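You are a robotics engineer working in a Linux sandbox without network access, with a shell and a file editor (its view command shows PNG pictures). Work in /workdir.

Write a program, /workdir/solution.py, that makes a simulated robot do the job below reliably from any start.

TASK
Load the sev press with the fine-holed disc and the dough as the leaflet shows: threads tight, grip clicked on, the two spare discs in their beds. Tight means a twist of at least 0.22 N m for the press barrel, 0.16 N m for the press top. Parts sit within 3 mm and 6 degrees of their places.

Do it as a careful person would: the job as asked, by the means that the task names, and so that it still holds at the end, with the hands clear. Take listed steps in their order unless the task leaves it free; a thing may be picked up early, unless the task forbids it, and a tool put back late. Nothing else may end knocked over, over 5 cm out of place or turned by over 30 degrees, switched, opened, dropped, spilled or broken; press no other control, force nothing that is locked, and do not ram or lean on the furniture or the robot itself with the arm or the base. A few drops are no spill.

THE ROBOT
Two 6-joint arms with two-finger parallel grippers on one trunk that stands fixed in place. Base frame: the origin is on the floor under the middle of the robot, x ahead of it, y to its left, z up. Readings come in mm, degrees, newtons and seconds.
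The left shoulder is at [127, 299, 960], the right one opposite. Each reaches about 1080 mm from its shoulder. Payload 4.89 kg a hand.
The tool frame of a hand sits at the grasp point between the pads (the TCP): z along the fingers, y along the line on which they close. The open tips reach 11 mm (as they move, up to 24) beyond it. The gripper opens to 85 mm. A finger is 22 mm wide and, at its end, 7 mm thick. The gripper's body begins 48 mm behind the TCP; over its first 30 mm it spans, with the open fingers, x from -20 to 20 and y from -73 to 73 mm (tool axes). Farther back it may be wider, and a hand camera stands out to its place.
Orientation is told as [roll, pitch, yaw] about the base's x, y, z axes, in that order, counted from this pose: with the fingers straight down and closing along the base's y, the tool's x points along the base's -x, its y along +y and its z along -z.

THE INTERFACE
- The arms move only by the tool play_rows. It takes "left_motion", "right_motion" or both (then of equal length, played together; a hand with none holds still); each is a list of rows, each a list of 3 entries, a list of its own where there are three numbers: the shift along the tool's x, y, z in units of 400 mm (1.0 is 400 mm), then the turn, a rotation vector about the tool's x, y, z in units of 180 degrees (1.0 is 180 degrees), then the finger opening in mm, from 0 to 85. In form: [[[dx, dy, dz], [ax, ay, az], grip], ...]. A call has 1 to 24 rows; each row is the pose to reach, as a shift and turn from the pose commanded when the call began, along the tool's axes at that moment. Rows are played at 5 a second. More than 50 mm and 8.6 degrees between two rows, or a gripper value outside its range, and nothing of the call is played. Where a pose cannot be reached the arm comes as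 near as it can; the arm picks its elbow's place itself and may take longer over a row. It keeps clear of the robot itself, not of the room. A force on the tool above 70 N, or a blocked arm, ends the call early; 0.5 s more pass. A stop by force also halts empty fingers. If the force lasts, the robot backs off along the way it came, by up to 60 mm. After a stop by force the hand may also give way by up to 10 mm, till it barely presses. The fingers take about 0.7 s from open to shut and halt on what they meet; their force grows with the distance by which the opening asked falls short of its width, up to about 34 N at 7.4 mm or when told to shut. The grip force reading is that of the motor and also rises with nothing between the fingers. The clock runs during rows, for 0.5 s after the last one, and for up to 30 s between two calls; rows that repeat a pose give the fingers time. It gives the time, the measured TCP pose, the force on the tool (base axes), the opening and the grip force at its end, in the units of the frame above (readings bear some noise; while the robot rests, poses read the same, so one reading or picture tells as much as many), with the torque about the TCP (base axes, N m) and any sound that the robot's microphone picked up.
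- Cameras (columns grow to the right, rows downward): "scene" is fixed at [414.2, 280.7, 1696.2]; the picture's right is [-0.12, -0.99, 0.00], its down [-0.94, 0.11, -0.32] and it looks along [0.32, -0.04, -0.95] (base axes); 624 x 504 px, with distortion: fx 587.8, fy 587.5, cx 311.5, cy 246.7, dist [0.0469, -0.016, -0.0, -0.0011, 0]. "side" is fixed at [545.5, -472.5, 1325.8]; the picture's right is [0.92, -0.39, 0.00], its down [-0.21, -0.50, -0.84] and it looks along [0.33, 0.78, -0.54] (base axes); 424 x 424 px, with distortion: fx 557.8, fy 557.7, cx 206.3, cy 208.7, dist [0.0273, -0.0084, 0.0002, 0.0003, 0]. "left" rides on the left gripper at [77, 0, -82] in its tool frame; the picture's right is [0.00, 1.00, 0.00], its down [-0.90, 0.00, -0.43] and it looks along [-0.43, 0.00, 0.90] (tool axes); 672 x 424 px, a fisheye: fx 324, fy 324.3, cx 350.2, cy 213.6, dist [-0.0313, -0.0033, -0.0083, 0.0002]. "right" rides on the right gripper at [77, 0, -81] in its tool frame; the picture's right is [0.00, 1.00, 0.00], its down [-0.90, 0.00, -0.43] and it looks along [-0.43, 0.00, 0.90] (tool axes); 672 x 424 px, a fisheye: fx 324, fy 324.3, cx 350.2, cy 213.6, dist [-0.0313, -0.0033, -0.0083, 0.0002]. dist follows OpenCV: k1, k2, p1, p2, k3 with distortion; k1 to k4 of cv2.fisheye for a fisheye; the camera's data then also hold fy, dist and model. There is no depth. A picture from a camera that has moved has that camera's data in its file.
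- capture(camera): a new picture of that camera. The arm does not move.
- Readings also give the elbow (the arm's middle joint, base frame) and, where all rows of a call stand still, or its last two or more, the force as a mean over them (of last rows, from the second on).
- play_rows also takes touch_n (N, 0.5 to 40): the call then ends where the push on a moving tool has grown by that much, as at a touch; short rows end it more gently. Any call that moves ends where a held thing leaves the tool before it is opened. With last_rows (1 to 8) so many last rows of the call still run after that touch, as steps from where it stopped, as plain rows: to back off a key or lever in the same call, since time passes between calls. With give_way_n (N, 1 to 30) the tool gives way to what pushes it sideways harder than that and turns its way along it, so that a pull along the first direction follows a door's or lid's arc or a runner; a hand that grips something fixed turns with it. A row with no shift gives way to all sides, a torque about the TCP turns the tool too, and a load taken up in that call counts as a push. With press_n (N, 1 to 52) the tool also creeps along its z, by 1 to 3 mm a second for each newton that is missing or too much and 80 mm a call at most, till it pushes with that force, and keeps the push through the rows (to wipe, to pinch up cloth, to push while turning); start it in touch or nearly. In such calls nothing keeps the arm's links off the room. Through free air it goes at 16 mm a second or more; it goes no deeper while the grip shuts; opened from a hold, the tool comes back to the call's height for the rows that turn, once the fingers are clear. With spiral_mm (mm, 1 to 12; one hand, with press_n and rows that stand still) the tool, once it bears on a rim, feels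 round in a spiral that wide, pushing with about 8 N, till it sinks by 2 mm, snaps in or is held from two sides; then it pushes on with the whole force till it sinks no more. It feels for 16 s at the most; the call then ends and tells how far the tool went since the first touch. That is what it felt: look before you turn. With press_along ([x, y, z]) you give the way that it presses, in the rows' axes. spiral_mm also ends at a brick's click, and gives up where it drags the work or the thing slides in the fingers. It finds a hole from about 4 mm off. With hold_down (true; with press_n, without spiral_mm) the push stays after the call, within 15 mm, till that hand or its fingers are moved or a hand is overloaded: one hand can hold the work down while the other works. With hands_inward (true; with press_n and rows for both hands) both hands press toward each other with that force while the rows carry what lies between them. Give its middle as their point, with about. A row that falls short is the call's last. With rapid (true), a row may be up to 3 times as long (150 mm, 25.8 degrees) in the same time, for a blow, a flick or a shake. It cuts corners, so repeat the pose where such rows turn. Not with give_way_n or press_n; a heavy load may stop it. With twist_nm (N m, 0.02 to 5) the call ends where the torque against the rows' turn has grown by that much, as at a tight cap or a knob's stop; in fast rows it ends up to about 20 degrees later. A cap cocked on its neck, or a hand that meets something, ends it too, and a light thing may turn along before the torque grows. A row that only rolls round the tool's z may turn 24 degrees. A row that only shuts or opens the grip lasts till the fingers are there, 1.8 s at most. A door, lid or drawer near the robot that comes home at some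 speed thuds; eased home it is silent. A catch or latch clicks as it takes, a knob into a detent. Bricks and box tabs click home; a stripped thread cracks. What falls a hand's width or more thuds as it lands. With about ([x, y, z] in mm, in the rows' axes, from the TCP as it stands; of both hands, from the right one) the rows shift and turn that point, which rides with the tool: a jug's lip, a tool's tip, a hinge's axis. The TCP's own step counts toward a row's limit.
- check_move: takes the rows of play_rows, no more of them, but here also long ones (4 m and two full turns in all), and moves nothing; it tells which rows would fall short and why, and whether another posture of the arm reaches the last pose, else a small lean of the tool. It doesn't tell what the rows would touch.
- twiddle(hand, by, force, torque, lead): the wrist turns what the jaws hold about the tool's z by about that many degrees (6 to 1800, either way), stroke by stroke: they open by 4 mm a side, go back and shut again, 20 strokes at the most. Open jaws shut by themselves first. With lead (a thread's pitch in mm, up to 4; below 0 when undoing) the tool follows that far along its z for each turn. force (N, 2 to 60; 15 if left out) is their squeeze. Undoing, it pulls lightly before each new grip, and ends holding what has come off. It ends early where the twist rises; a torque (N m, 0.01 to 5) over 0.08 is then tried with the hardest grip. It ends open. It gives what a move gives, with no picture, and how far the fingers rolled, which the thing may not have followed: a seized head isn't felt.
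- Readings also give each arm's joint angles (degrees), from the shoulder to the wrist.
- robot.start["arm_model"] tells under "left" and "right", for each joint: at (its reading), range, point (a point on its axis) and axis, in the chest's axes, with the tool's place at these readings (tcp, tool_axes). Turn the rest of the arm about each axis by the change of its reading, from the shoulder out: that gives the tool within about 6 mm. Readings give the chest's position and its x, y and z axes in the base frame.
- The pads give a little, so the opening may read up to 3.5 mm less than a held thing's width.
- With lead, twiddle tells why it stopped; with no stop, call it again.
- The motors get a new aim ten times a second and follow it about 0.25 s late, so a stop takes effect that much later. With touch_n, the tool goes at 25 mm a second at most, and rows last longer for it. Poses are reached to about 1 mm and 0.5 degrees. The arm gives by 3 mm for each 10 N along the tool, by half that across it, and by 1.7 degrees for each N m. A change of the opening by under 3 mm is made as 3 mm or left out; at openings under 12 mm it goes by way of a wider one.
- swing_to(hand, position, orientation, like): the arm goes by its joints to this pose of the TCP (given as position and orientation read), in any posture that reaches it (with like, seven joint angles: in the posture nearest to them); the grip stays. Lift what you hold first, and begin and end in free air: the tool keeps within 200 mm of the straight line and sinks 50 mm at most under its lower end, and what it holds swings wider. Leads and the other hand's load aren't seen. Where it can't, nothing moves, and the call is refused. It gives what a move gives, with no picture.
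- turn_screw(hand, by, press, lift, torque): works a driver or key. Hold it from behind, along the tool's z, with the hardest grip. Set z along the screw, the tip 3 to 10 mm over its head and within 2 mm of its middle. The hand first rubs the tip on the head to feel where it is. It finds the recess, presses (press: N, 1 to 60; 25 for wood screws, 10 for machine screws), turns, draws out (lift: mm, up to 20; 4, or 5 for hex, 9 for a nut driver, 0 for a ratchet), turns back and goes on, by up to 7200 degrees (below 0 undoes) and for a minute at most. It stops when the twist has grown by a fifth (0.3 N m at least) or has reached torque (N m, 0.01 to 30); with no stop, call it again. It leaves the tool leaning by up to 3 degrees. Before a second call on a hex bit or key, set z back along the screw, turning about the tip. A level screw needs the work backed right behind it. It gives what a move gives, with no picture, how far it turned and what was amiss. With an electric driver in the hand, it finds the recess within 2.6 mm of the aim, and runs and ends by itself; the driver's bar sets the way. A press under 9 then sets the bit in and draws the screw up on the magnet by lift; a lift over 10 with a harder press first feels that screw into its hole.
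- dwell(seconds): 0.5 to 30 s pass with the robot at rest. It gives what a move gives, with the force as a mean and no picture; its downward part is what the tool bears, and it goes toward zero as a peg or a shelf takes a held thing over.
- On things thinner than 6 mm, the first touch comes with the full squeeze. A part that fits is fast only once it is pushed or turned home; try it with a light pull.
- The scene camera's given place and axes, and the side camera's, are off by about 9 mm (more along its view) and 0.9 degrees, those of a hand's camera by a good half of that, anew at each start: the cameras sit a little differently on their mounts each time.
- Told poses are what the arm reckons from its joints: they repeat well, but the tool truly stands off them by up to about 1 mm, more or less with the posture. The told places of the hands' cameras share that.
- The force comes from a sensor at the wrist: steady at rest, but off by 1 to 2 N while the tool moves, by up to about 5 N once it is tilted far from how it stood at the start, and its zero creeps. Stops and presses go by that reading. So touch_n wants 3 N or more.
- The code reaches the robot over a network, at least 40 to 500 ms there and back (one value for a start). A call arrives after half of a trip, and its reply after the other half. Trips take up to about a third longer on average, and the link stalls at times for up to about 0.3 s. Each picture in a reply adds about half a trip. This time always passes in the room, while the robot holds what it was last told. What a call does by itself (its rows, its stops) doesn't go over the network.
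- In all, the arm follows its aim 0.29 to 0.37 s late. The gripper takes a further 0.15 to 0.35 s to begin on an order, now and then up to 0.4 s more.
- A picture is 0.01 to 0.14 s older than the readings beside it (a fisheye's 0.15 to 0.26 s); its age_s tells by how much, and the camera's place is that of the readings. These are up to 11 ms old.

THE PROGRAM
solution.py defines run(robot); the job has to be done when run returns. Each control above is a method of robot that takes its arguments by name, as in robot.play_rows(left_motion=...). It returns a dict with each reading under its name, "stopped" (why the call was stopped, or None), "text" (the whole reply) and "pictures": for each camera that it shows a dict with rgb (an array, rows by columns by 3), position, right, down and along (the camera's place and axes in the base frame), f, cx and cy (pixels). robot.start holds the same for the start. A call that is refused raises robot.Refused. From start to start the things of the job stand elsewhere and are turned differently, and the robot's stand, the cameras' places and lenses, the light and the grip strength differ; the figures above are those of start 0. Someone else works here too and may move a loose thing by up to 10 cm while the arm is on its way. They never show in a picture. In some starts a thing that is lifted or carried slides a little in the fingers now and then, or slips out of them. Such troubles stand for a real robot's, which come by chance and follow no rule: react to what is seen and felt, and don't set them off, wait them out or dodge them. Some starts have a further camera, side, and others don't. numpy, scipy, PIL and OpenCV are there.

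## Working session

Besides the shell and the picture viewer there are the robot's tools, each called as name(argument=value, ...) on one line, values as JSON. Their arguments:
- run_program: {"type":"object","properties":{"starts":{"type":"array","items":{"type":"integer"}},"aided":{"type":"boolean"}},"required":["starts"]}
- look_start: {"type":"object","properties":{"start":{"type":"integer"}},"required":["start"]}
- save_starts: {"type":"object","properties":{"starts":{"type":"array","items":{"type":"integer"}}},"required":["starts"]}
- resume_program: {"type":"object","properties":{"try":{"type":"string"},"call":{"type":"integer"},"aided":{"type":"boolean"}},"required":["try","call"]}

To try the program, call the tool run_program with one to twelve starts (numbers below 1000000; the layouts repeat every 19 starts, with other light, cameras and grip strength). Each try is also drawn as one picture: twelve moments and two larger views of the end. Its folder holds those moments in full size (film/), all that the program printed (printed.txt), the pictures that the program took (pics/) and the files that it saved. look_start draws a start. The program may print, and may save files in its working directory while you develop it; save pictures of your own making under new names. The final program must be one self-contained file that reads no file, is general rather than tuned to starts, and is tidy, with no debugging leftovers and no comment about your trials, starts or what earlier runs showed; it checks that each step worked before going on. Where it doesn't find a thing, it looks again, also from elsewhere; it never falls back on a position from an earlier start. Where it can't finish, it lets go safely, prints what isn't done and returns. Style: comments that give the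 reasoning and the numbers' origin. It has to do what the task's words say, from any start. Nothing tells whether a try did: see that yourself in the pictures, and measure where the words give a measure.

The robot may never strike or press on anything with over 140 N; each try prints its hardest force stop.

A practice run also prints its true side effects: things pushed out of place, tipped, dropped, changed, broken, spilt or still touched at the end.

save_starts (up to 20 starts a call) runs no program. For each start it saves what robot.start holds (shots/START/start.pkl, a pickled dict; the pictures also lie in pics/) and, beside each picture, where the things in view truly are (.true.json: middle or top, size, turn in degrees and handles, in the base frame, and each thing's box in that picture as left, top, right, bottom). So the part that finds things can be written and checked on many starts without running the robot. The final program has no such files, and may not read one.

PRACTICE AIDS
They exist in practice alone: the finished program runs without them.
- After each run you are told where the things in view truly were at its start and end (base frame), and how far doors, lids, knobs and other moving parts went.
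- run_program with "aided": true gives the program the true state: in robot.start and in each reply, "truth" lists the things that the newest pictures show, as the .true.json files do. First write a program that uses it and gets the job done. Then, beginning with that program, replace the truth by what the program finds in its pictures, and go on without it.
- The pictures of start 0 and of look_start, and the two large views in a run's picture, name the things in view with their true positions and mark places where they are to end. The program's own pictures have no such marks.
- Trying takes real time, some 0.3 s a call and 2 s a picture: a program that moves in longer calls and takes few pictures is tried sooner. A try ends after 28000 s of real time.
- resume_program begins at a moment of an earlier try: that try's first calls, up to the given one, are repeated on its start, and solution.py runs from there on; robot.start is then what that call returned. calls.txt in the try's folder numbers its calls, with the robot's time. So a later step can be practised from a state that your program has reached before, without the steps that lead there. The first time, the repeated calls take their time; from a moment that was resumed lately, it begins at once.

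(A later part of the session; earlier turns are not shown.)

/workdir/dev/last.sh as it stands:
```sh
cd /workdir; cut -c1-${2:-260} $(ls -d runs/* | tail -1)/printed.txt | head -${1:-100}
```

resume_program(try="007_start5", call=103, aided=true)

```text
start 5: the program ran to its end; ended at 357 s after 69 calls; force stops 0; side effects: sev dough broken; sev cap is still touched; picture: runs/008_start5/film.png
truly, at the start (base frame, mm): sev press stand middle [864.0, 233.0, 754.0], turned -100.0 degrees; six-sided ring middle [727.0, 374.0, 749.0], turned -38.0 degrees; fine-holed disc middle [750.0, 190.0, 761.0], turned -90.0 degrees; potato dough roll middle [972.0, 155.0, 770.0], turned 102.0 degrees; plunger middle [925.0, 431.0, 795.0], turned 21.0 degrees; star disc middle [749.0, 112.0, 761.0], turned -90.0 degrees; slotted disc middle [750.0, 268.0, 761.0], turned -90.0 degrees; press barrel middle [723.0, 462.0, 792.0], turned 166.0 degrees; press top middle [820.0, 403.0, 753.0], turned 97.0 degrees; wooden palm grip middle [812.0, 41.0, 759.0], turned -86.0 degrees; folded blue t-shirt middle [875.0, -178.0, 771.0], turned -89.0 degrees; folded blue t-shirt middle [873.0, -175.0, 750.0], turned -91.0 degrees; disc board middle [750.0, 190.0, 750.0], turned -90.0 degrees; steel saucer middle [907.0, 50.0, 745.0], turned 180.0 degrees
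truly, at the end (base frame, mm): sev press stand middle [864.0, 233.0, 754.0], turned -100.0 degrees; six-sided ring middle [875.0, 293.0, 770.0], turned -41.0 degrees; fine-holed disc middle [874.0, 293.0, 766.0], turned -99.0 degrees; potato dough roll middle [875.0, 291.0, 798.0], turned 88.0 degrees; plunger middle [890.0, 251.0, 903.0], turned 26.0 degrees; star disc middle [749.0, 112.0, 761.0], turned -90.0 degrees; slotted disc middle [750.0, 268.0, 761.0], turned -90.0 degrees; press barrel middle [875.0, 293.0, 820.0], turned -48.0 degrees; press top middle [874.0, 294.0, 909.0], turned -112.0 degrees; wooden palm grip middle [812.0, 41.0, 759.0], turned -86.0 degrees; disc board middle [750.0, 190.0, 750.0], turned -90.0 degrees; sev press leaflet middle [1120.0, 234.0, 873.0], turned -92.0 degrees; steel saucer middle [907.0, 50.0, 745.0], turned 180.0 degrees
9  1.5] T [-0.02  0.07  0.03] w 30.8 28.1 {'stopped': 'stopped in row 7 (left hand): the force on the tool changed '}
[869.76 293.67 935.4 ]
   true potato dough roll [875.0, 291.0, 797.0] 88.0 0 [767.0, 827.0]
[21] open [869.3 293.7 897.7] [ -0.5 -20.1  -9.8] F [ 0.  -0.3 -0.4] T [ 0.02 -0.01  0.01] w 55.2 0.1 
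   true potato dough roll [875.0, 291.0, 797.0] 88.0 0 [767.0, 827.0]
[925.47 430.45 740.2 ] 0.9649122807017544
[31] shut [925.9 430.7 834.6] [0.1 0.  0. ] F [-0.2 -0.5  1. ] T [ 0.03 -0.03  0.  ] w 12.1 32.8 
[32] lift [925.8 430.7 860.3] [0.1 0.  0. ] F [ 0.3  0.  -2.1] T [ 0.    0.06 -0.02] w 12.1 32.1 
  in hand [-0.64 -0.59 95.49] vs [ 0.43  0.   94.4 ] rot [ 0.05 -0.01  0.  ] 0.99
[35] over [875.9 292.  977.3] [-0.4  0.3 -0. ] F [ 0.   0.8 -1.3] T [-0.13  0.02 -0.01] w 12.1 32.0 
  in hand [ 0.09 -0.02 94.79] vs [ 0.43  0.   94.4 ] rot [-0.15  1.37  0.  ] 0.84
   settle 0 [-0.3  -0.03 -0.4 ]
[39] touch [875.4 292.3 964.8] [ 0.2 -0.2  0. ] F [ 0.9  0.2 -1.2] T [0.06 0.02 0.01] w 12.1 32.5 {'stopped': 'stopped in row 6 (left hand): the force on the tool changed '}
[875.03 292.24 966.9 ]
   true plunger [875.0, 293.0, 925.0] 21.0 0 [870.0, 980.0]
   true potato dough roll [875.0, 291.0, 797.0] 88.0 0 [767.0, 827.0]
[42] open [875.2 292.3 965.8] [ 0.2 -0.2  0.1] F [0.  0.  0.2] T [-0.01  0.01  0.  ] w 40.0 0.0 
   true plunger [875.0, 293.0, 925.0] 21.0 0 [870.0, 980.0]
[46]  [ 874.9  292.3 1020.2] [  0.   -0.1 -60. ] F [ 0.6 -0.3  0.6] T [0.05 0.09 0.  ] w 85.1 0.0 
[49]  [ 875.1  292.4 1020.8] [ 0.1  0.  60.2] F [-0.6  0.1  0.2] T [-0.02 -0.08 -0.01] w 85.1 0.0 
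top [820.48 402.18 740.2 ] -0.0 0.88
[58] shut [819.5 401.6 764. ] [-0.3  0.2 -0.3] F [-0.2  0.2  0.8] T [0.02 0.01 0.  ] w 57.6 37.0 
  in hand [-0.22 -0.07 22.15] vs [-1.06  0.   23.79] rot [-0.02 -0.51 -0.  ] 0.94
[62] over [874.7 291.6 971.1] [ -0.4   0.2 150.1] F [ 0.3  0.3 -0.9] T [0.   0.06 0.  ] w 57.6 37.0 
   settle 1 [-0.24 -0.23 -1.  ]
[875.38 291.8  896.3 ]
[64] touch [875.3 291.7 936.9] [ -0.4   0.2 150. ] F [-0.1 -0.1  0. ] T [0.02 0.   0.  ] w 57.6 36.2 
   true plunger [886.0, 260.0, 910.0] 25.0 40 [852.0, 968.0]
   true press top [875.0, 293.0, 926.0] -113.0 0 [913.0, 939.0]
[67] touch [875.  292.2 919.8] [ -0.4   0.2 150. ] F [0.2 0.6 0.2] T [0.03 0.09 0.  ] w 57.2 37.2 {'stopped': 'stopped in row 14 (left hand): the force on the tool changed'}
   true plunger [890.0, 251.0, 903.0] 26.0 54 [850.0, 955.0]
   true press top [874.0, 294.0, 909.0] -112.0 6 [893.0, 925.0]
```

```bash
sh /workdir/dev/last.sh 22 300
```

```text
[971.52 153.89 740.2 ] 0.8787878787878788
[5] at [966.9 154.3 802.5] [  0.1 -19.8 -10. ] F [-0.3  0.  -0.1] T [-0.02 -0.05  0.03] w 62.5 0.0 
[6] w41 [966.9 154.4 802.5] [ -0.4 -19.9  -9.8] F [-0.3  0.2 -0.2] T [-0.04 -0.05  0.02] w 41.1 0.0 
[7] w38 [966.9 154.5 802.7] [ -0.4 -19.9  -9.8] F [0.1 0.1 0.2] T [-0.03 -0.04  0.02] w 36.7 2.2 
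[8] w35 [966.9 154.6 802.8] [ -0.4 -19.9  -9.8] F [0.1 0.7 0.2] T [-0.08  0.01  0.  ] w 35.2 2.1 
[9] w32 [966.6 154.7 803.1] [ -0.4 -19.9  -9.8] F [-0.1  0.   0.6] T [ 0.   -0.02  0.03] w 32.8 5.5 
[10] lift [967.2 154.5 826.3] [  0.2 -20.1 -10. ] F [-0.5 -0.3 -2.7] T [ 0.01 -0.13  0.02] w 32.8 4.9 
  in hand [14.66 -2.96 62.45] vs [16.72  0.   60.84] rot [ 5.71 -4.93 -2.79] 0.36
[13] over [869.9 293.5 955.5] [ -0.2 -19.7  -9.9] F [ 0.  -0.6 -1.5] T [ 0.08 -0.02  0.04] w 32.8 5.2 
  in hand [14.01 -1.61 60.16] vs [16.72  0.   60.84] rot [  3.98 -10.49  -1.35] 0.5
   true potato dough roll [875.0, 293.0, 922.0] 100.0 0 [892.0, 952.0]
   settle 0 [ 0.05  0.03 -0.33]
[18] touch [869.2 292.9 897.9] [ -0.6 -20.2  -9.8] F [-0.1 -1.9  1.5] T [-0.02  0.07  0.03] w 30.8 28.1 {'stopped': 'stopped in row 7 (left hand): the force on the tool changed '}
[869.76 293.67 935.4 ]
   true potato dough roll [875.0, 291.0, 797.0] 88.0 0 [767.0, 827.0]
[21] open [869.3 293.7 897.7] [ -0.5 -20.1  -9.8] F [ 0.  -0.3 -0.4] T [ 0.02 -0.01  0.01] w 55.2 0.1 
   true potato dough roll [875.0, 291.0, 797.0] 88.0 0 [767.0, 827.0]
[925.47 430.45 740.2 ] 0.9649122807017544
[31] shut [925.9 430.7 834.6] [0.1 0.  0. ] F [-0.2 -0.5  1. ] T [ 0.03 -0.03  0.  ] w 12.1 32.8 
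[32] lift [925.8 430.7 860.3] [0.1 0.  0. ] F [ 0.3  0.  -2.1] T [ 0.    0.06 -0.02] w 12.1 32.1 
  in hand [-0.64 -0.59 95.49] vs [ 0.43  0.   94.4 ] rot [ 0.05 -0.01  0.  ] 0.99
[35] over [875.9 292.  977.3] [-0.4  0.3 -0. ] F [ 0.   0.8 -1.3] T [-0.13  0.02 -0.01] w 12.1 32.0 
```

```bash
cd /workdir && ls -la . src dev runs && cat src/a_head.py src/b_parts.py
```

```text
.:
total 68
drwxr-xr-x  9 agent agent  4096 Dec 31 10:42 .
drwxr-xr-x 22 root  root   4096 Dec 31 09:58 ..
drwxr-xr-x  2 agent agent  4096 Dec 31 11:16 dev
drwxr-xr-x  2 agent agent  4096 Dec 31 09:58 pics
drwxr-xr-x  9 agent agent  4096 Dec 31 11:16 runs
drwxr-xr-x 21 agent agent  4096 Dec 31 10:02 shots
-rw-r--r--  1 agent agent 25173 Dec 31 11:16 solution.py
drwxr-xr-x  2 agent agent  4096 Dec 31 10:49 src
drwxr-xr-x  3 agent agent  4096 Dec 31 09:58 start0
drwxr-xr-x  3 agent agent  4096 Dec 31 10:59 tmp

dev:
total 52
drwxr-xr-x 2 agent agent 4096 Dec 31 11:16 .
drwxr-xr-x 9 agent agent 4096 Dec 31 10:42 ..
-rw-r--r-- 1 agent agent 2305 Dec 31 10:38 base0.py
-rw-r--r-- 1 agent agent 2872 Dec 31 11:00 dbg.py
-rw-r--r-- 1 agent agent 3103 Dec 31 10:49 e1.py
-rw-r--r-- 1 agent agent 2978 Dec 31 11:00 e2.py
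-rw-r--r-- 1 agent agent 3482 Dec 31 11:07 e3.py
-rw-r--r-- 1 agent agent 2848 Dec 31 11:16 e4.py
-rw-r--r-- 1 agent agent   67 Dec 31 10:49 exp.sh
-rw-r--r-- 1 agent agent   87 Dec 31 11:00 last.sh
-rw-r--r-- 1 agent agent 2551 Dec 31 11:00 lib.py
-rw-r--r-- 1 agent agent  922 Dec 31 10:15 mont.py
-rw-r--r-- 1 agent agent 3862 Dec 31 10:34 vis0.py

runs:
total 36
drwxr-xr-x 9 agent agent 4096 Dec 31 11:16 .
drwxr-xr-x 9 agent agent 4096 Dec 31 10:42 ..
drwxr-xr-x 4 agent agent 4096 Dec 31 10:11 002_start0
drwxr-xr-x 4 agent agent 4096 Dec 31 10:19 003_start10
drwxr-xr-x 4 agent agent 4096 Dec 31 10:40 004_start5
drwxr-xr-x 4 agent agent 4096 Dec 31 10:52 005_start5
drwxr-xr-x 4 agent agent 4096 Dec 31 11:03 006_start5
drwxr-xr-x 4 agent agent 4096 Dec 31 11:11 007_start5
drwxr-xr-x 4 agent agent 4096 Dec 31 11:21 008_start5

src:
total 32
drwxr-xr-x 2 agent agent  4096 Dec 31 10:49 .
drwxr-xr-x 9 agent agent  4096 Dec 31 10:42 ..
-rw-r--r-- 1 agent agent  3187 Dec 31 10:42 a_head.py
-rw-r--r-- 1 agent agent  2433 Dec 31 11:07 b_parts.py
-rw-r--r-- 1 agent agent 10659 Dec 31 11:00 c_view.py
-rw-r--r-- 1 agent agent  3174 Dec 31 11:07 d_hand.py
"""Loads the sev press as its leaflet shows.

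The left hand does the work. It calibrates its camera on the stand, finds every part by fitting the
part's shape to the edges in its pictures, and looks again before each grasp and after each step.
Lengths are in mm, angles in degrees, forces in N, all in the base frame unless said otherwise.
"""
import itertools
from collections import namedtuple

import cv2
import numpy as np
from scipy.spatial.transform import Rotation


class Trouble(Exception):
    """A step did not go as planned."""


# ---------------------------------------------------------------- poses

UP = np.array([0.0, 0.0, 1.0])


def vec(*values):
    return np.array(values, float)


def norm(v):
    return np.linalg.norm(v, axis=-1)


def unit(v):
    return v / (norm(v)[..., None] + 1e-12)


def turn(rotvec):
    return Rotation.from_rotvec(rotvec, degrees=True).as_matrix()


def turn_between(a, b):
    """The rotation vector, in the axes a, that takes a to b."""
    return Rotation.from_matrix(a.T @ b).as_rotvec(degrees=True)


def wrap(angle, period=360.0):
    return (angle + period / 2) % period - period / 2


class Pose(namedtuple("Pose", "p R")):
    """A place and its axes (the columns of R)."""

    def of(self, points):
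        return np.asarray(points, float) @ self.R.T + self.p

    def into(self, points):
        return (np.asarray(points, float) - self.p) @ self.R

    def __matmul__(self, other):
        return Pose(self.of(other.p), self.R @ other.R)

    def inverse(self):
        return Pose(-self.p @ self.R, self.R.T)

    def shifted(self, shift):
        return Pose(self.p + shift, self.R)

    def raised(self, height):
        return self.shifted(height * UP)

    def at_height(self, z):
        return self.raised(z - self.p[2])

    def spun(self, angle):
        return Pose(self.p, turn(angle * UP) @ self.R)

    @property
    def yaw(self):
        return np.degrees(np.arctan2(-self.R[0, 1], self.R[1, 1]))

    @property
    def tilt(self):
        return np.degrees(np.arccos(np.clip(self.R[2, 2], -1, 1)))


def upright(p, yaw=0.0):
    return Pose(np.array(p, float), turn(yaw * UP))


FINGERS_DOWN = np.diag([-1.0, 1.0, -1.0])


def tool_axes(yaw, lean=0.0):
    """Fingers down; with a positive lean they point away from the camera's side of the hand."""
    return turn(yaw * UP) @ turn(vec(0, -lean, 0)) @ FINGERS_DOWN


def tip_reach(opening):
    """How far the tips stand beyond the TCP: they swing on 57 mm links, from 11 (open) to 24."""
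    return np.sqrt(57.1 ** 2 - (opening / 2 - 4.9) ** 2) - 32.5


def hand_boxes(opening):
    """Fingers, links and body of the gripper as (low corner, high corner) in the tool's axes."""
    half, tip = opening / 2, tip_reach(opening)
    one_side = [((-11, half, tip - 16), (11, half + 9, tip)),
                ((-11, half, tip - 38), (11, half + 16, tip - 16)),
                ((-20, half + 2, tip - 62), (20, half + 32, tip - 36)),
                ((-20, 12, -85), (20, 73, tip - 62))]
    other_side = [((a[0], -b[1], a[2]), (b[0], -a[1], b[2])) for a, b in one_side]
    return np.array(one_side + other_side + [((-38, -42, -150), (38, 42, -68))], float)


# ---------------------------------------------------------------- the parts' shapes

def circle(radius, z, x=0.0, y=0.0, corners=48):
    a = np.arange(corners) * 2 * np.pi / corners
    return np.c_[x + radius * np.cos(a), y + radius * np.sin(a), np.full(corners, float(z))]


def hexagon(across_flats, z, x=0.0):
    return circle(across_flats / np.sqrt(3), z, x, corners=6)


def lathe(*profile):
    """A convex round solid from (radius, height) pairs."""
    return np.vstack([circle(radius, z) for radius, z in profile])


def slab(length, width, heights, corner):
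    return np.vstack([circle(corner, z, i * (length / 2 - corner), j * (width / 2 - corner), 16)
                      for z in heights for i in (-1, 1) for j in (-1, 1)])


# A part's origin is the middle of its underside. It is a union of convex solids, whose outline
# shows in a picture, with recesses (rim, depth) whose edges show too. Sizes are the kit's own.
Part = namedtuple("Part", "name solids recesses")

STAND_HEIGHT, POCKET_DEPTH, BED_DEPTH = 28.0, 7.0, 4.0
POCKET_X, BED_X = -62.0, {"star": 6.0, "slotted": 68.0}
POCKET = (hexagon(58.7, STAND_HEIGHT - 0.4, POCKET_X), POCKET_DEPTH - 1.4)
BEDS = {kind: (circle(25.9, STAND_HEIGHT - 0.4, x), BED_DEPTH - 0.6) for kind, x in BED_X.items()}
DISC_HEIGHT, POST_HEIGHT, POST_PITCH = 2.4, 20.0, 78.0
RING_HEIGHT, LIP_HEIGHT = 18.4, 3.4
BARREL_HEIGHT, BARREL_RADIUS = 105.0, 25.0
DOUGH_HEIGHT, PLUNGER_HEIGHT, TOP_HEIGHT, GRIP_HEIGHT = 60.0, 110.0, 26.0, 38.0

STAND = Part("stand", [slab(214, 96, (0, STAND_HEIGHT), 8)], [POCKET, *BEDS.values()])
BOARD = Part("disc board", [slab(200, 50, (0, 8), 2)], [])
DISC = Part("disc", [circle(24.6, DISC_HEIGHT)], [])
RING = Part("ring", [np.vstack([hexagon(57, 0), hexagon(57, 9)]), lathe((28.3, 9), (28.3, RING_HEIGHT))],
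            [(circle(20, LIP_HEIGHT), LIP_HEIGHT)])
BARREL = Part("barrel", [lathe((24.3, 0), (25, 2), (25, 103), (24.3, BARREL_HEIGHT))], [])
DOUGH = Part("dough", [lathe((17, 0), (19.5, 3), (20, 30), (19.5, 57), (17, DOUGH_HEIGHT))], [])
PLUNGER = Part("plunger", [lathe((21.5, 0), (21.5, 6)), lathe((6, 6), (6, 108), (4.5, PLUNGER_HEIGHT))], [])
TOP = Part("top", [lathe((28.7, 0), (28.7, 13)), lathe((11, 13), (11, TOP_HEIGHT))],
           [(circle(7.1, TOP_HEIGHT - 0.5), 0)])
GRIP = Part("grip", [lathe((13.7, 0), (13.7, 14)),
                     lathe((13.7, 14), (21, 21), (21, 29), (18, 34), (12, 37), (4, GRIP_HEIGHT))], [])
```

```bash
cd /workdir && cat src/c_view.py src/d_hand.py
```

```text
# ---------------------------------------------------------------- pictures and shape fitting

def sample(image, pixels, how=cv2.INTER_LINEAR):
    pixels = pixels.astype(np.float32)
    return cv2.remap(image, pixels[..., 0], pixels[..., 1], how)


class View:
    """One picture with its camera. `mount` corrects the told pose: a shift and a turn in the camera's
    axes, then a shift in the base's. A camera's pictures share it, so a calibration reaches them all."""

    def __init__(self, picture, mount):
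        axes = np.array([picture["right"], picture["down"], picture["along"]], float).T
        self.told = Pose(vec(*picture["position"]), Rotation.from_matrix(axes).as_matrix())
        self.mount = mount
        self.focal = vec(picture["f"], picture.get("fy", picture["f"]))
        self.centre = vec(picture["cx"], picture["cy"])
        self.dist = np.array(picture.get("dist", np.zeros(5)), float)
        self.fisheye = picture.get("model") == "fisheye"
        self.rgb = cv2.GaussianBlur(np.asarray(picture["rgb"], np.float32), (0, 0), 0.7)
        self.usable = np.zeros(self.rgb.shape[:2], np.float32)
        self.usable[4:-4, 4:-4] = 1
        if self.fisheye:  # the lens's image circle ends about 60 degrees off its axis
            rows, columns = np.indices(self.usable.shape)
            self.usable[np.hypot(columns - self.centre[0], rows - self.centre[1]) > self.focal[0]] = 0

    @property
    def camera(self):
        return self.told.shifted(self.mount[6:]) @ Pose(self.mount[:3], turn(self.mount[3:6]))

    def project(self, points):
        x, y, z = np.moveaxis(self.camera.into(points), -1, 0)
        k = self.dist
        if self.fisheye:
            r = np.hypot(x, y) + 1e-9
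            t = np.minimum(np.arctan2(r, z), 1.4)
            scale = t * np.polyval([k[3], k[2], k[1], k[0], 1], t * t) / r
            u, v = x * scale, y * scale
        else:
            x, y = np.clip(x / z, -1.2, 1.2), np.clip(y / z, -1.2, 1.2)
            r2 = x * x + y * y
            scale = np.polyval([k[4], k[1], k[0], 1], r2)
            u = x * scale + 2 * k[2] * x * y + k[3] * (r2 + 2 * x * x)
            v = y * scale + k[2] * (r2 + 2 * y * y) + 2 * k[3] * x * y
        return np.stack([u, v], -1) * self.focal + self.centre

    def hide(self, solid, margin=5):
        """Ignore the pixels that a convex solid covers."""
        hull = cv2.convexHull(np.round(self.project(solid)).astype(np.int32))
        cv2.fillConvexPoly(self.usable, hull, 0)
        cv2.polylines(self.usable, [hull], True, 0, 2 * margin)

    def outline(self, part, pose, spacing=2.5):
        """Points of the part's visible edges, `spacing` pixels apart, and their outward normals
        in the picture."""
        eye = self.camera.p
        ahead = unit(pose.p - eye)
        across = unit(np.cross(self.camera.R[:, 1], ahead))
        pinhole = Pose(eye, np.c_[across, np.cross(ahead, across), ahead])

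        def flat(points):  # a pinhole view, in which straight edges stay straight
            q = pinhole.into(points)
            return q[:, :2] / q[:, 2:] * self.focal[0]

        def trace(loop):
            loop = np.vstack([loop, loop[:1]])
            length = np.r_[0, np.cumsum(norm(np.diff(flat(loop), axis=0)))]
            marks = np.arange(spacing / 2, length[-1] - 0.1, spacing)
            return [np.stack([np.interp(marks + d, length, c) for c in loop.T], 1) for d in (0, 0.1)]

        solids = [pose.of(solid) for solid in part.solids]
        loops = [s[cv2.convexHull(flat(s).astype(np.float32), returnPoints=False)[:, 0]] for s in solids]
        pairs = []
        for loop in loops:
            points, onward = trace(loop)
            for other in (flat(o).astype(np.float32) for o in loops if o is not loop):
                shows = np.array([cv2.pointPolygonTest(other, tuple(q), True) < -0.5 for q in flat(points)], bool)
                points, onward = points[shows], onward[shows]
            pairs.append((points, onward))
        for rim, depth in part.recesses:
            # Where the recess's wall faces the camera, the clear edge is the one at the wall's foot.
            points, onward = trace(pose.of(rim))
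            faces = np.sum(np.cross(pose.R[:, 2], onward - points) * (eye - points), 1) > 0
            sink = np.outer(faces, depth * pose.R[:, 2])
            pairs.append((points - sink, onward - sink))
        points, onward = (np.vstack(column) for column in zip(*pairs))
        along = unit(self.project(onward) - self.project(points))
        return points, np.c_[along[:, 1], -along[:, 0]]

    def nearest_edges(self, pixels, normals, reach):
        """Along each normal, the offset of the strongest colour step within reach, and its height."""
        offsets = np.arange(-reach - 0.75, reach + 0.76, 0.25)
        profile = sample(self.rgb, pixels[:, None] + offsets[:, None] * normals[:, None], cv2.INTER_CUBIC)
        step = norm(profile[:, 4:] - profile[:, :-4])
        before, here, after = step[:, :-2], step[:, 1:-1], step[:, 2:]
        peaks = here * ((here >= before) & (here > after))
        best = np.argmax(peaks * np.exp(-0.5 * (offsets[3:-3] / reach) ** 2), 1)
        a, b, c, height = (x[np.arange(len(best)), best] for x in (before, here, after, peaks))
        return offsets[3:-3][best] + 0.125 * np.clip((c - a) / (2 * b - a - c + 1e-6), -1, 1), height


# Which of a pose's six freedoms (shift x, y, z, turn x, y, z) a fit may use.
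SLIDE, SLIDE_SPIN, SHIFT, SHIFT_SPIN, SHIFT_TILT = (
    np.eye(6)[list(axes)] for axes in ((0, 1), (0, 1, 5), (0, 1, 2), (0, 1, 2, 5), (0, 1, 2, 3, 4)))


def fit(views, part, pose, freedoms, reaches=(5, 3, 2, 2), calibrate=False):
    """Moves the pose, and with `calibrate` the camera's mount, till the part's edges lie on the
    pictures' edges. Gives the pose and the share of visible edge points that match within a pixel."""
    count, match = len(freedoms), 0.0
    for reach in reaches:
        slopes, misses, visible = [], [], 0
        for view in views:
            points, normals = view.outline(part, pose)
            pixels = view.project(points)
            miss, height = view.nearest_edges(pixels, normals, reach)
            shows = sample(view.usable, pixels[None])[0] > 0.99
            visible += shows.sum()
            keep = shows & (height > 5)  # grey levels per pixel: above the cameras' grain
            slope = np.stack([np.sum((view.project(points + 0.1 * e) - pixels) * normals, 1) * 10
                              for e in np.eye(3)], 1)
            columns = np.c_[slope, np.radians(np.cross(points - pose.p, slope))] @ freedoms.T
            if calibrate:
                eye, axes = view.camera
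                columns = np.c_[columns, -slope @ axes, -np.radians(np.cross(points - eye, slope)) @ axes]
            slopes.append(columns[keep])
            misses.append(miss[keep])
        slopes, misses = np.vstack(slopes), np.concatenate(misses)
        if len(misses) < 10:
            return pose, 0.0
        step = np.zeros(slopes.shape[1])
        for scale in np.geomspace(reach, max(0.5, reach / 5), 6):  # ever harder on stray edges
            weighted = slopes.T / (1 + ((misses - slopes @ step) / scale) ** 2)
            step = np.linalg.solve(weighted @ slopes + 0.05 * np.eye(len(step)), weighted @ misses)
        change = step[:count] @ freedoms
        pose = Pose(pose.p + change[:3], turn(change[3:]) @ pose.R)
        if calibrate:
            views[0].mount[:6] += step[count:]
        match = np.sum(np.abs(misses - slopes @ step) < 1) / visible
    return pose, match


def search(views, part, poses, radius, pitch=1.5):
    """Of the poses, each shifted sideways by up to `radius`, the one whose edges match best."""
    steps = np.arange(-(radius // pitch), radius // pitch + 1) * pitch
    shifts = np.array([(x, y, 0) for x in steps for y in steps if np.hypot(x, y) <= radius])
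    scores = np.zeros((len(poses), len(shifts)))
    for view, (index, pose) in itertools.product(views, enumerate(poses)):
        points, normals = view.outline(part, pose, 5)
        pixels = view.project(points + shifts[:, None])
        half = max(1.2, 0.7 * pitch * view.focal[0] / norm(pose.p - view.camera.p))
        step = norm(sample(view.rgb, pixels + half * normals) - sample(view.rgb, pixels - half * normals))
        # Steps count up to 40 grey levels, so that a whole outline beats a piece of a stark one.
        scores[index] += np.where(sample(view.usable, pixels) > 0.99, np.minimum(step, 40), 15).mean(1)
    index, shift = np.unravel_index(scores.argmax(), scores.shape)
    return poses[index].shifted(shifts[shift])


def disc_pattern(kind):
    """The edges of a disc's openings, drawn at 4 pixels a mm round the picture's middle."""
    if kind == "star":
        shapes = [circle(1, 0, corners=12)[:, :2] * np.tile([5.0, 11.5], 6)[:, None]]
    elif kind == "slotted":
        shapes = [vec((-x, y - 1.2), (x, y - 1.2), (x, y + 1.2), (-x, y + 1.2))
                  for x, y in ((12, -10), (16, 0), (12, 10))]
    else:
        shapes = [circle(0.9, 0, x, y, 8)[:, :2]
                  for n in range(5) for x, y, _ in circle(4.5 * n, 0, corners=max(1, 6 * n))]
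    drawing = np.zeros((169, 169), np.uint8)
    cv2.fillPoly(drawing, [np.round((s * 4 + 84) * 16).astype(np.int32) for s in shapes], 255, cv2.LINE_AA, 4)
    return edge_strength(cv2.GaussianBlur(drawing.astype(np.float32), (0, 0), 1.5))


def edge_strength(image):
    squares = sum(cv2.Sobel(image, cv2.CV_32F, *order) ** 2 for order in ((1, 0), (0, 1)))
    return np.sqrt(np.atleast_3d(squares).sum(2)) / 8


DISC_PERIOD = {"star": 60, "slotted": 180, "fine": 60}  # a turn by this leaves the pattern the same


def read_disc(view, pose):
    """Which disc lies at the pose: its kind, its pose turned like its pattern, and the likeness."""
    x, y = np.meshgrid(*[np.arange(-84, 85) / 4] * 2)
    pixels = view.project(pose.of(np.stack([x, y, np.full_like(x, DISC_HEIGHT - 0.5)], -1)))
    inside = (np.hypot(x, y) < 20.5) & (sample(view.usable, pixels) > 0.99)
    if inside.sum() < 5000:  # a quarter of the face
        return None, pose, 0.0
    seen = np.sqrt(edge_strength(sample(view.rgb, pixels))[inside])
    guesses = []
    for kind, period in DISC_PERIOD.items():
        pattern = np.sqrt(disc_pattern(kind))
        for angle in range(-period // 2, period // 2):
            turned = cv2.warpAffine(pattern, cv2.getRotationMatrix2D((84, 84), -angle, 1), (169, 169))
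            guesses.append((np.corrcoef(seen, turned[inside])[0, 1], kind, angle))
    likeness, kind, angle = max(guesses)
    return kind, pose @ upright((0, 0, 0), angle), likeness


# ---------------------------------------------------------------- the hand

CAMERA_PLACE = vec(76.9, 0, -81.4)  # in the tool's axes


class Hand:
    """One arm. Moves are planned from the pose last read, so no error builds up over stops."""

    def __init__(self, robot, side):
        self.robot, self.side = robot, side
        self.mount, self.frame_offsets = np.zeros(9), []
        self.opening = 85.0
        self.read(robot.start)

    def read(self, reply):
        def value(name):
            return np.array(reply[f"{self.side}_{name}"], float)

        axes = Rotation.from_euler("xyz", value("orientation"), degrees=True).as_matrix() @ FINGERS_DOWN
        self.pose = Pose(value("position"), axes)
        self.force, self.torque = value("ft_force"), value("wrist_torque")
        self.width, self.squeeze = float(value("grip_width")), float(value("grip_force"))
        self.reply = reply
        return reply

    def rows(self, poses):
        return [[(self.pose.into(pose.p) / 400).tolist(), (turn_between(self.pose.R, pose.R) / 180).tolist(),
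                 float(self.opening)] for pose in poses]

    def play(self, poses, **options):
        """Plays the poses as rows. Gives the reason if that was stopped."""
        for first in range(0, len(poses), 24):
            motion = {f"{self.side}_motion": self.rows(poses[first:first + 24])}
            if self.read(self.robot.play_rows(**motion, **options))["stopped"]:
                break
        return self.reply["stopped"]

    def path(self, targets, step, sweep=8.0):
        """Straight lines through the targets, in rows of at most `step` mm and `sweep` degrees. Yaw
        goes the way that the wrist can: never through 180."""
        poses = []
        for a, b in zip([self.pose, *targets], targets):
            lean_a, lean_b = a.spun(-a.yaw).R, b.spun(-b.yaw).R
            lean, yaw = turn_between(lean_a, lean_b), b.yaw - a.yaw
            count = int(max(norm(b.p - a.p) / step, np.hypot(norm(lean), yaw) / sweep)) + 1
            poses += [Pose(a.p + t * (b.p - a.p), lean_a @ turn(t * lean)).spun(a.yaw + t * yaw)
                      for t in np.arange(1, count + 1) / count]
        return poses

    def move(self, *targets, step=40.0, sweep=8.0, **options):
        return self.play(self.path(targets, step, sweep), **options)

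    def open_to(self, opening):
        self.opening = float(np.clip(opening, 0, 85))
        self.play([self.pose] * 2)

    def look(self):
        """A picture from the hand's camera, with the fingers blanked out. The camera's told place and
        the tool's differ by a steady mm or so; that is taken out, so that sight and motion agree."""
        self.play([self.pose])  # a picture is up to 0.26 s older than its pose: come to rest first
        picture = self.robot.capture(camera=self.side)["pictures"][self.side]
        self.frame_offsets.append(self.pose.of(CAMERA_PLACE) - picture["position"])
        self.mount[6:] = np.mean(self.frame_offsets, 0)
        view = View(picture, self.mount)
        for box in hand_boxes(self.width):
            view.hide(self.pose.of(list(itertools.product(*box.T))))
        return view
```

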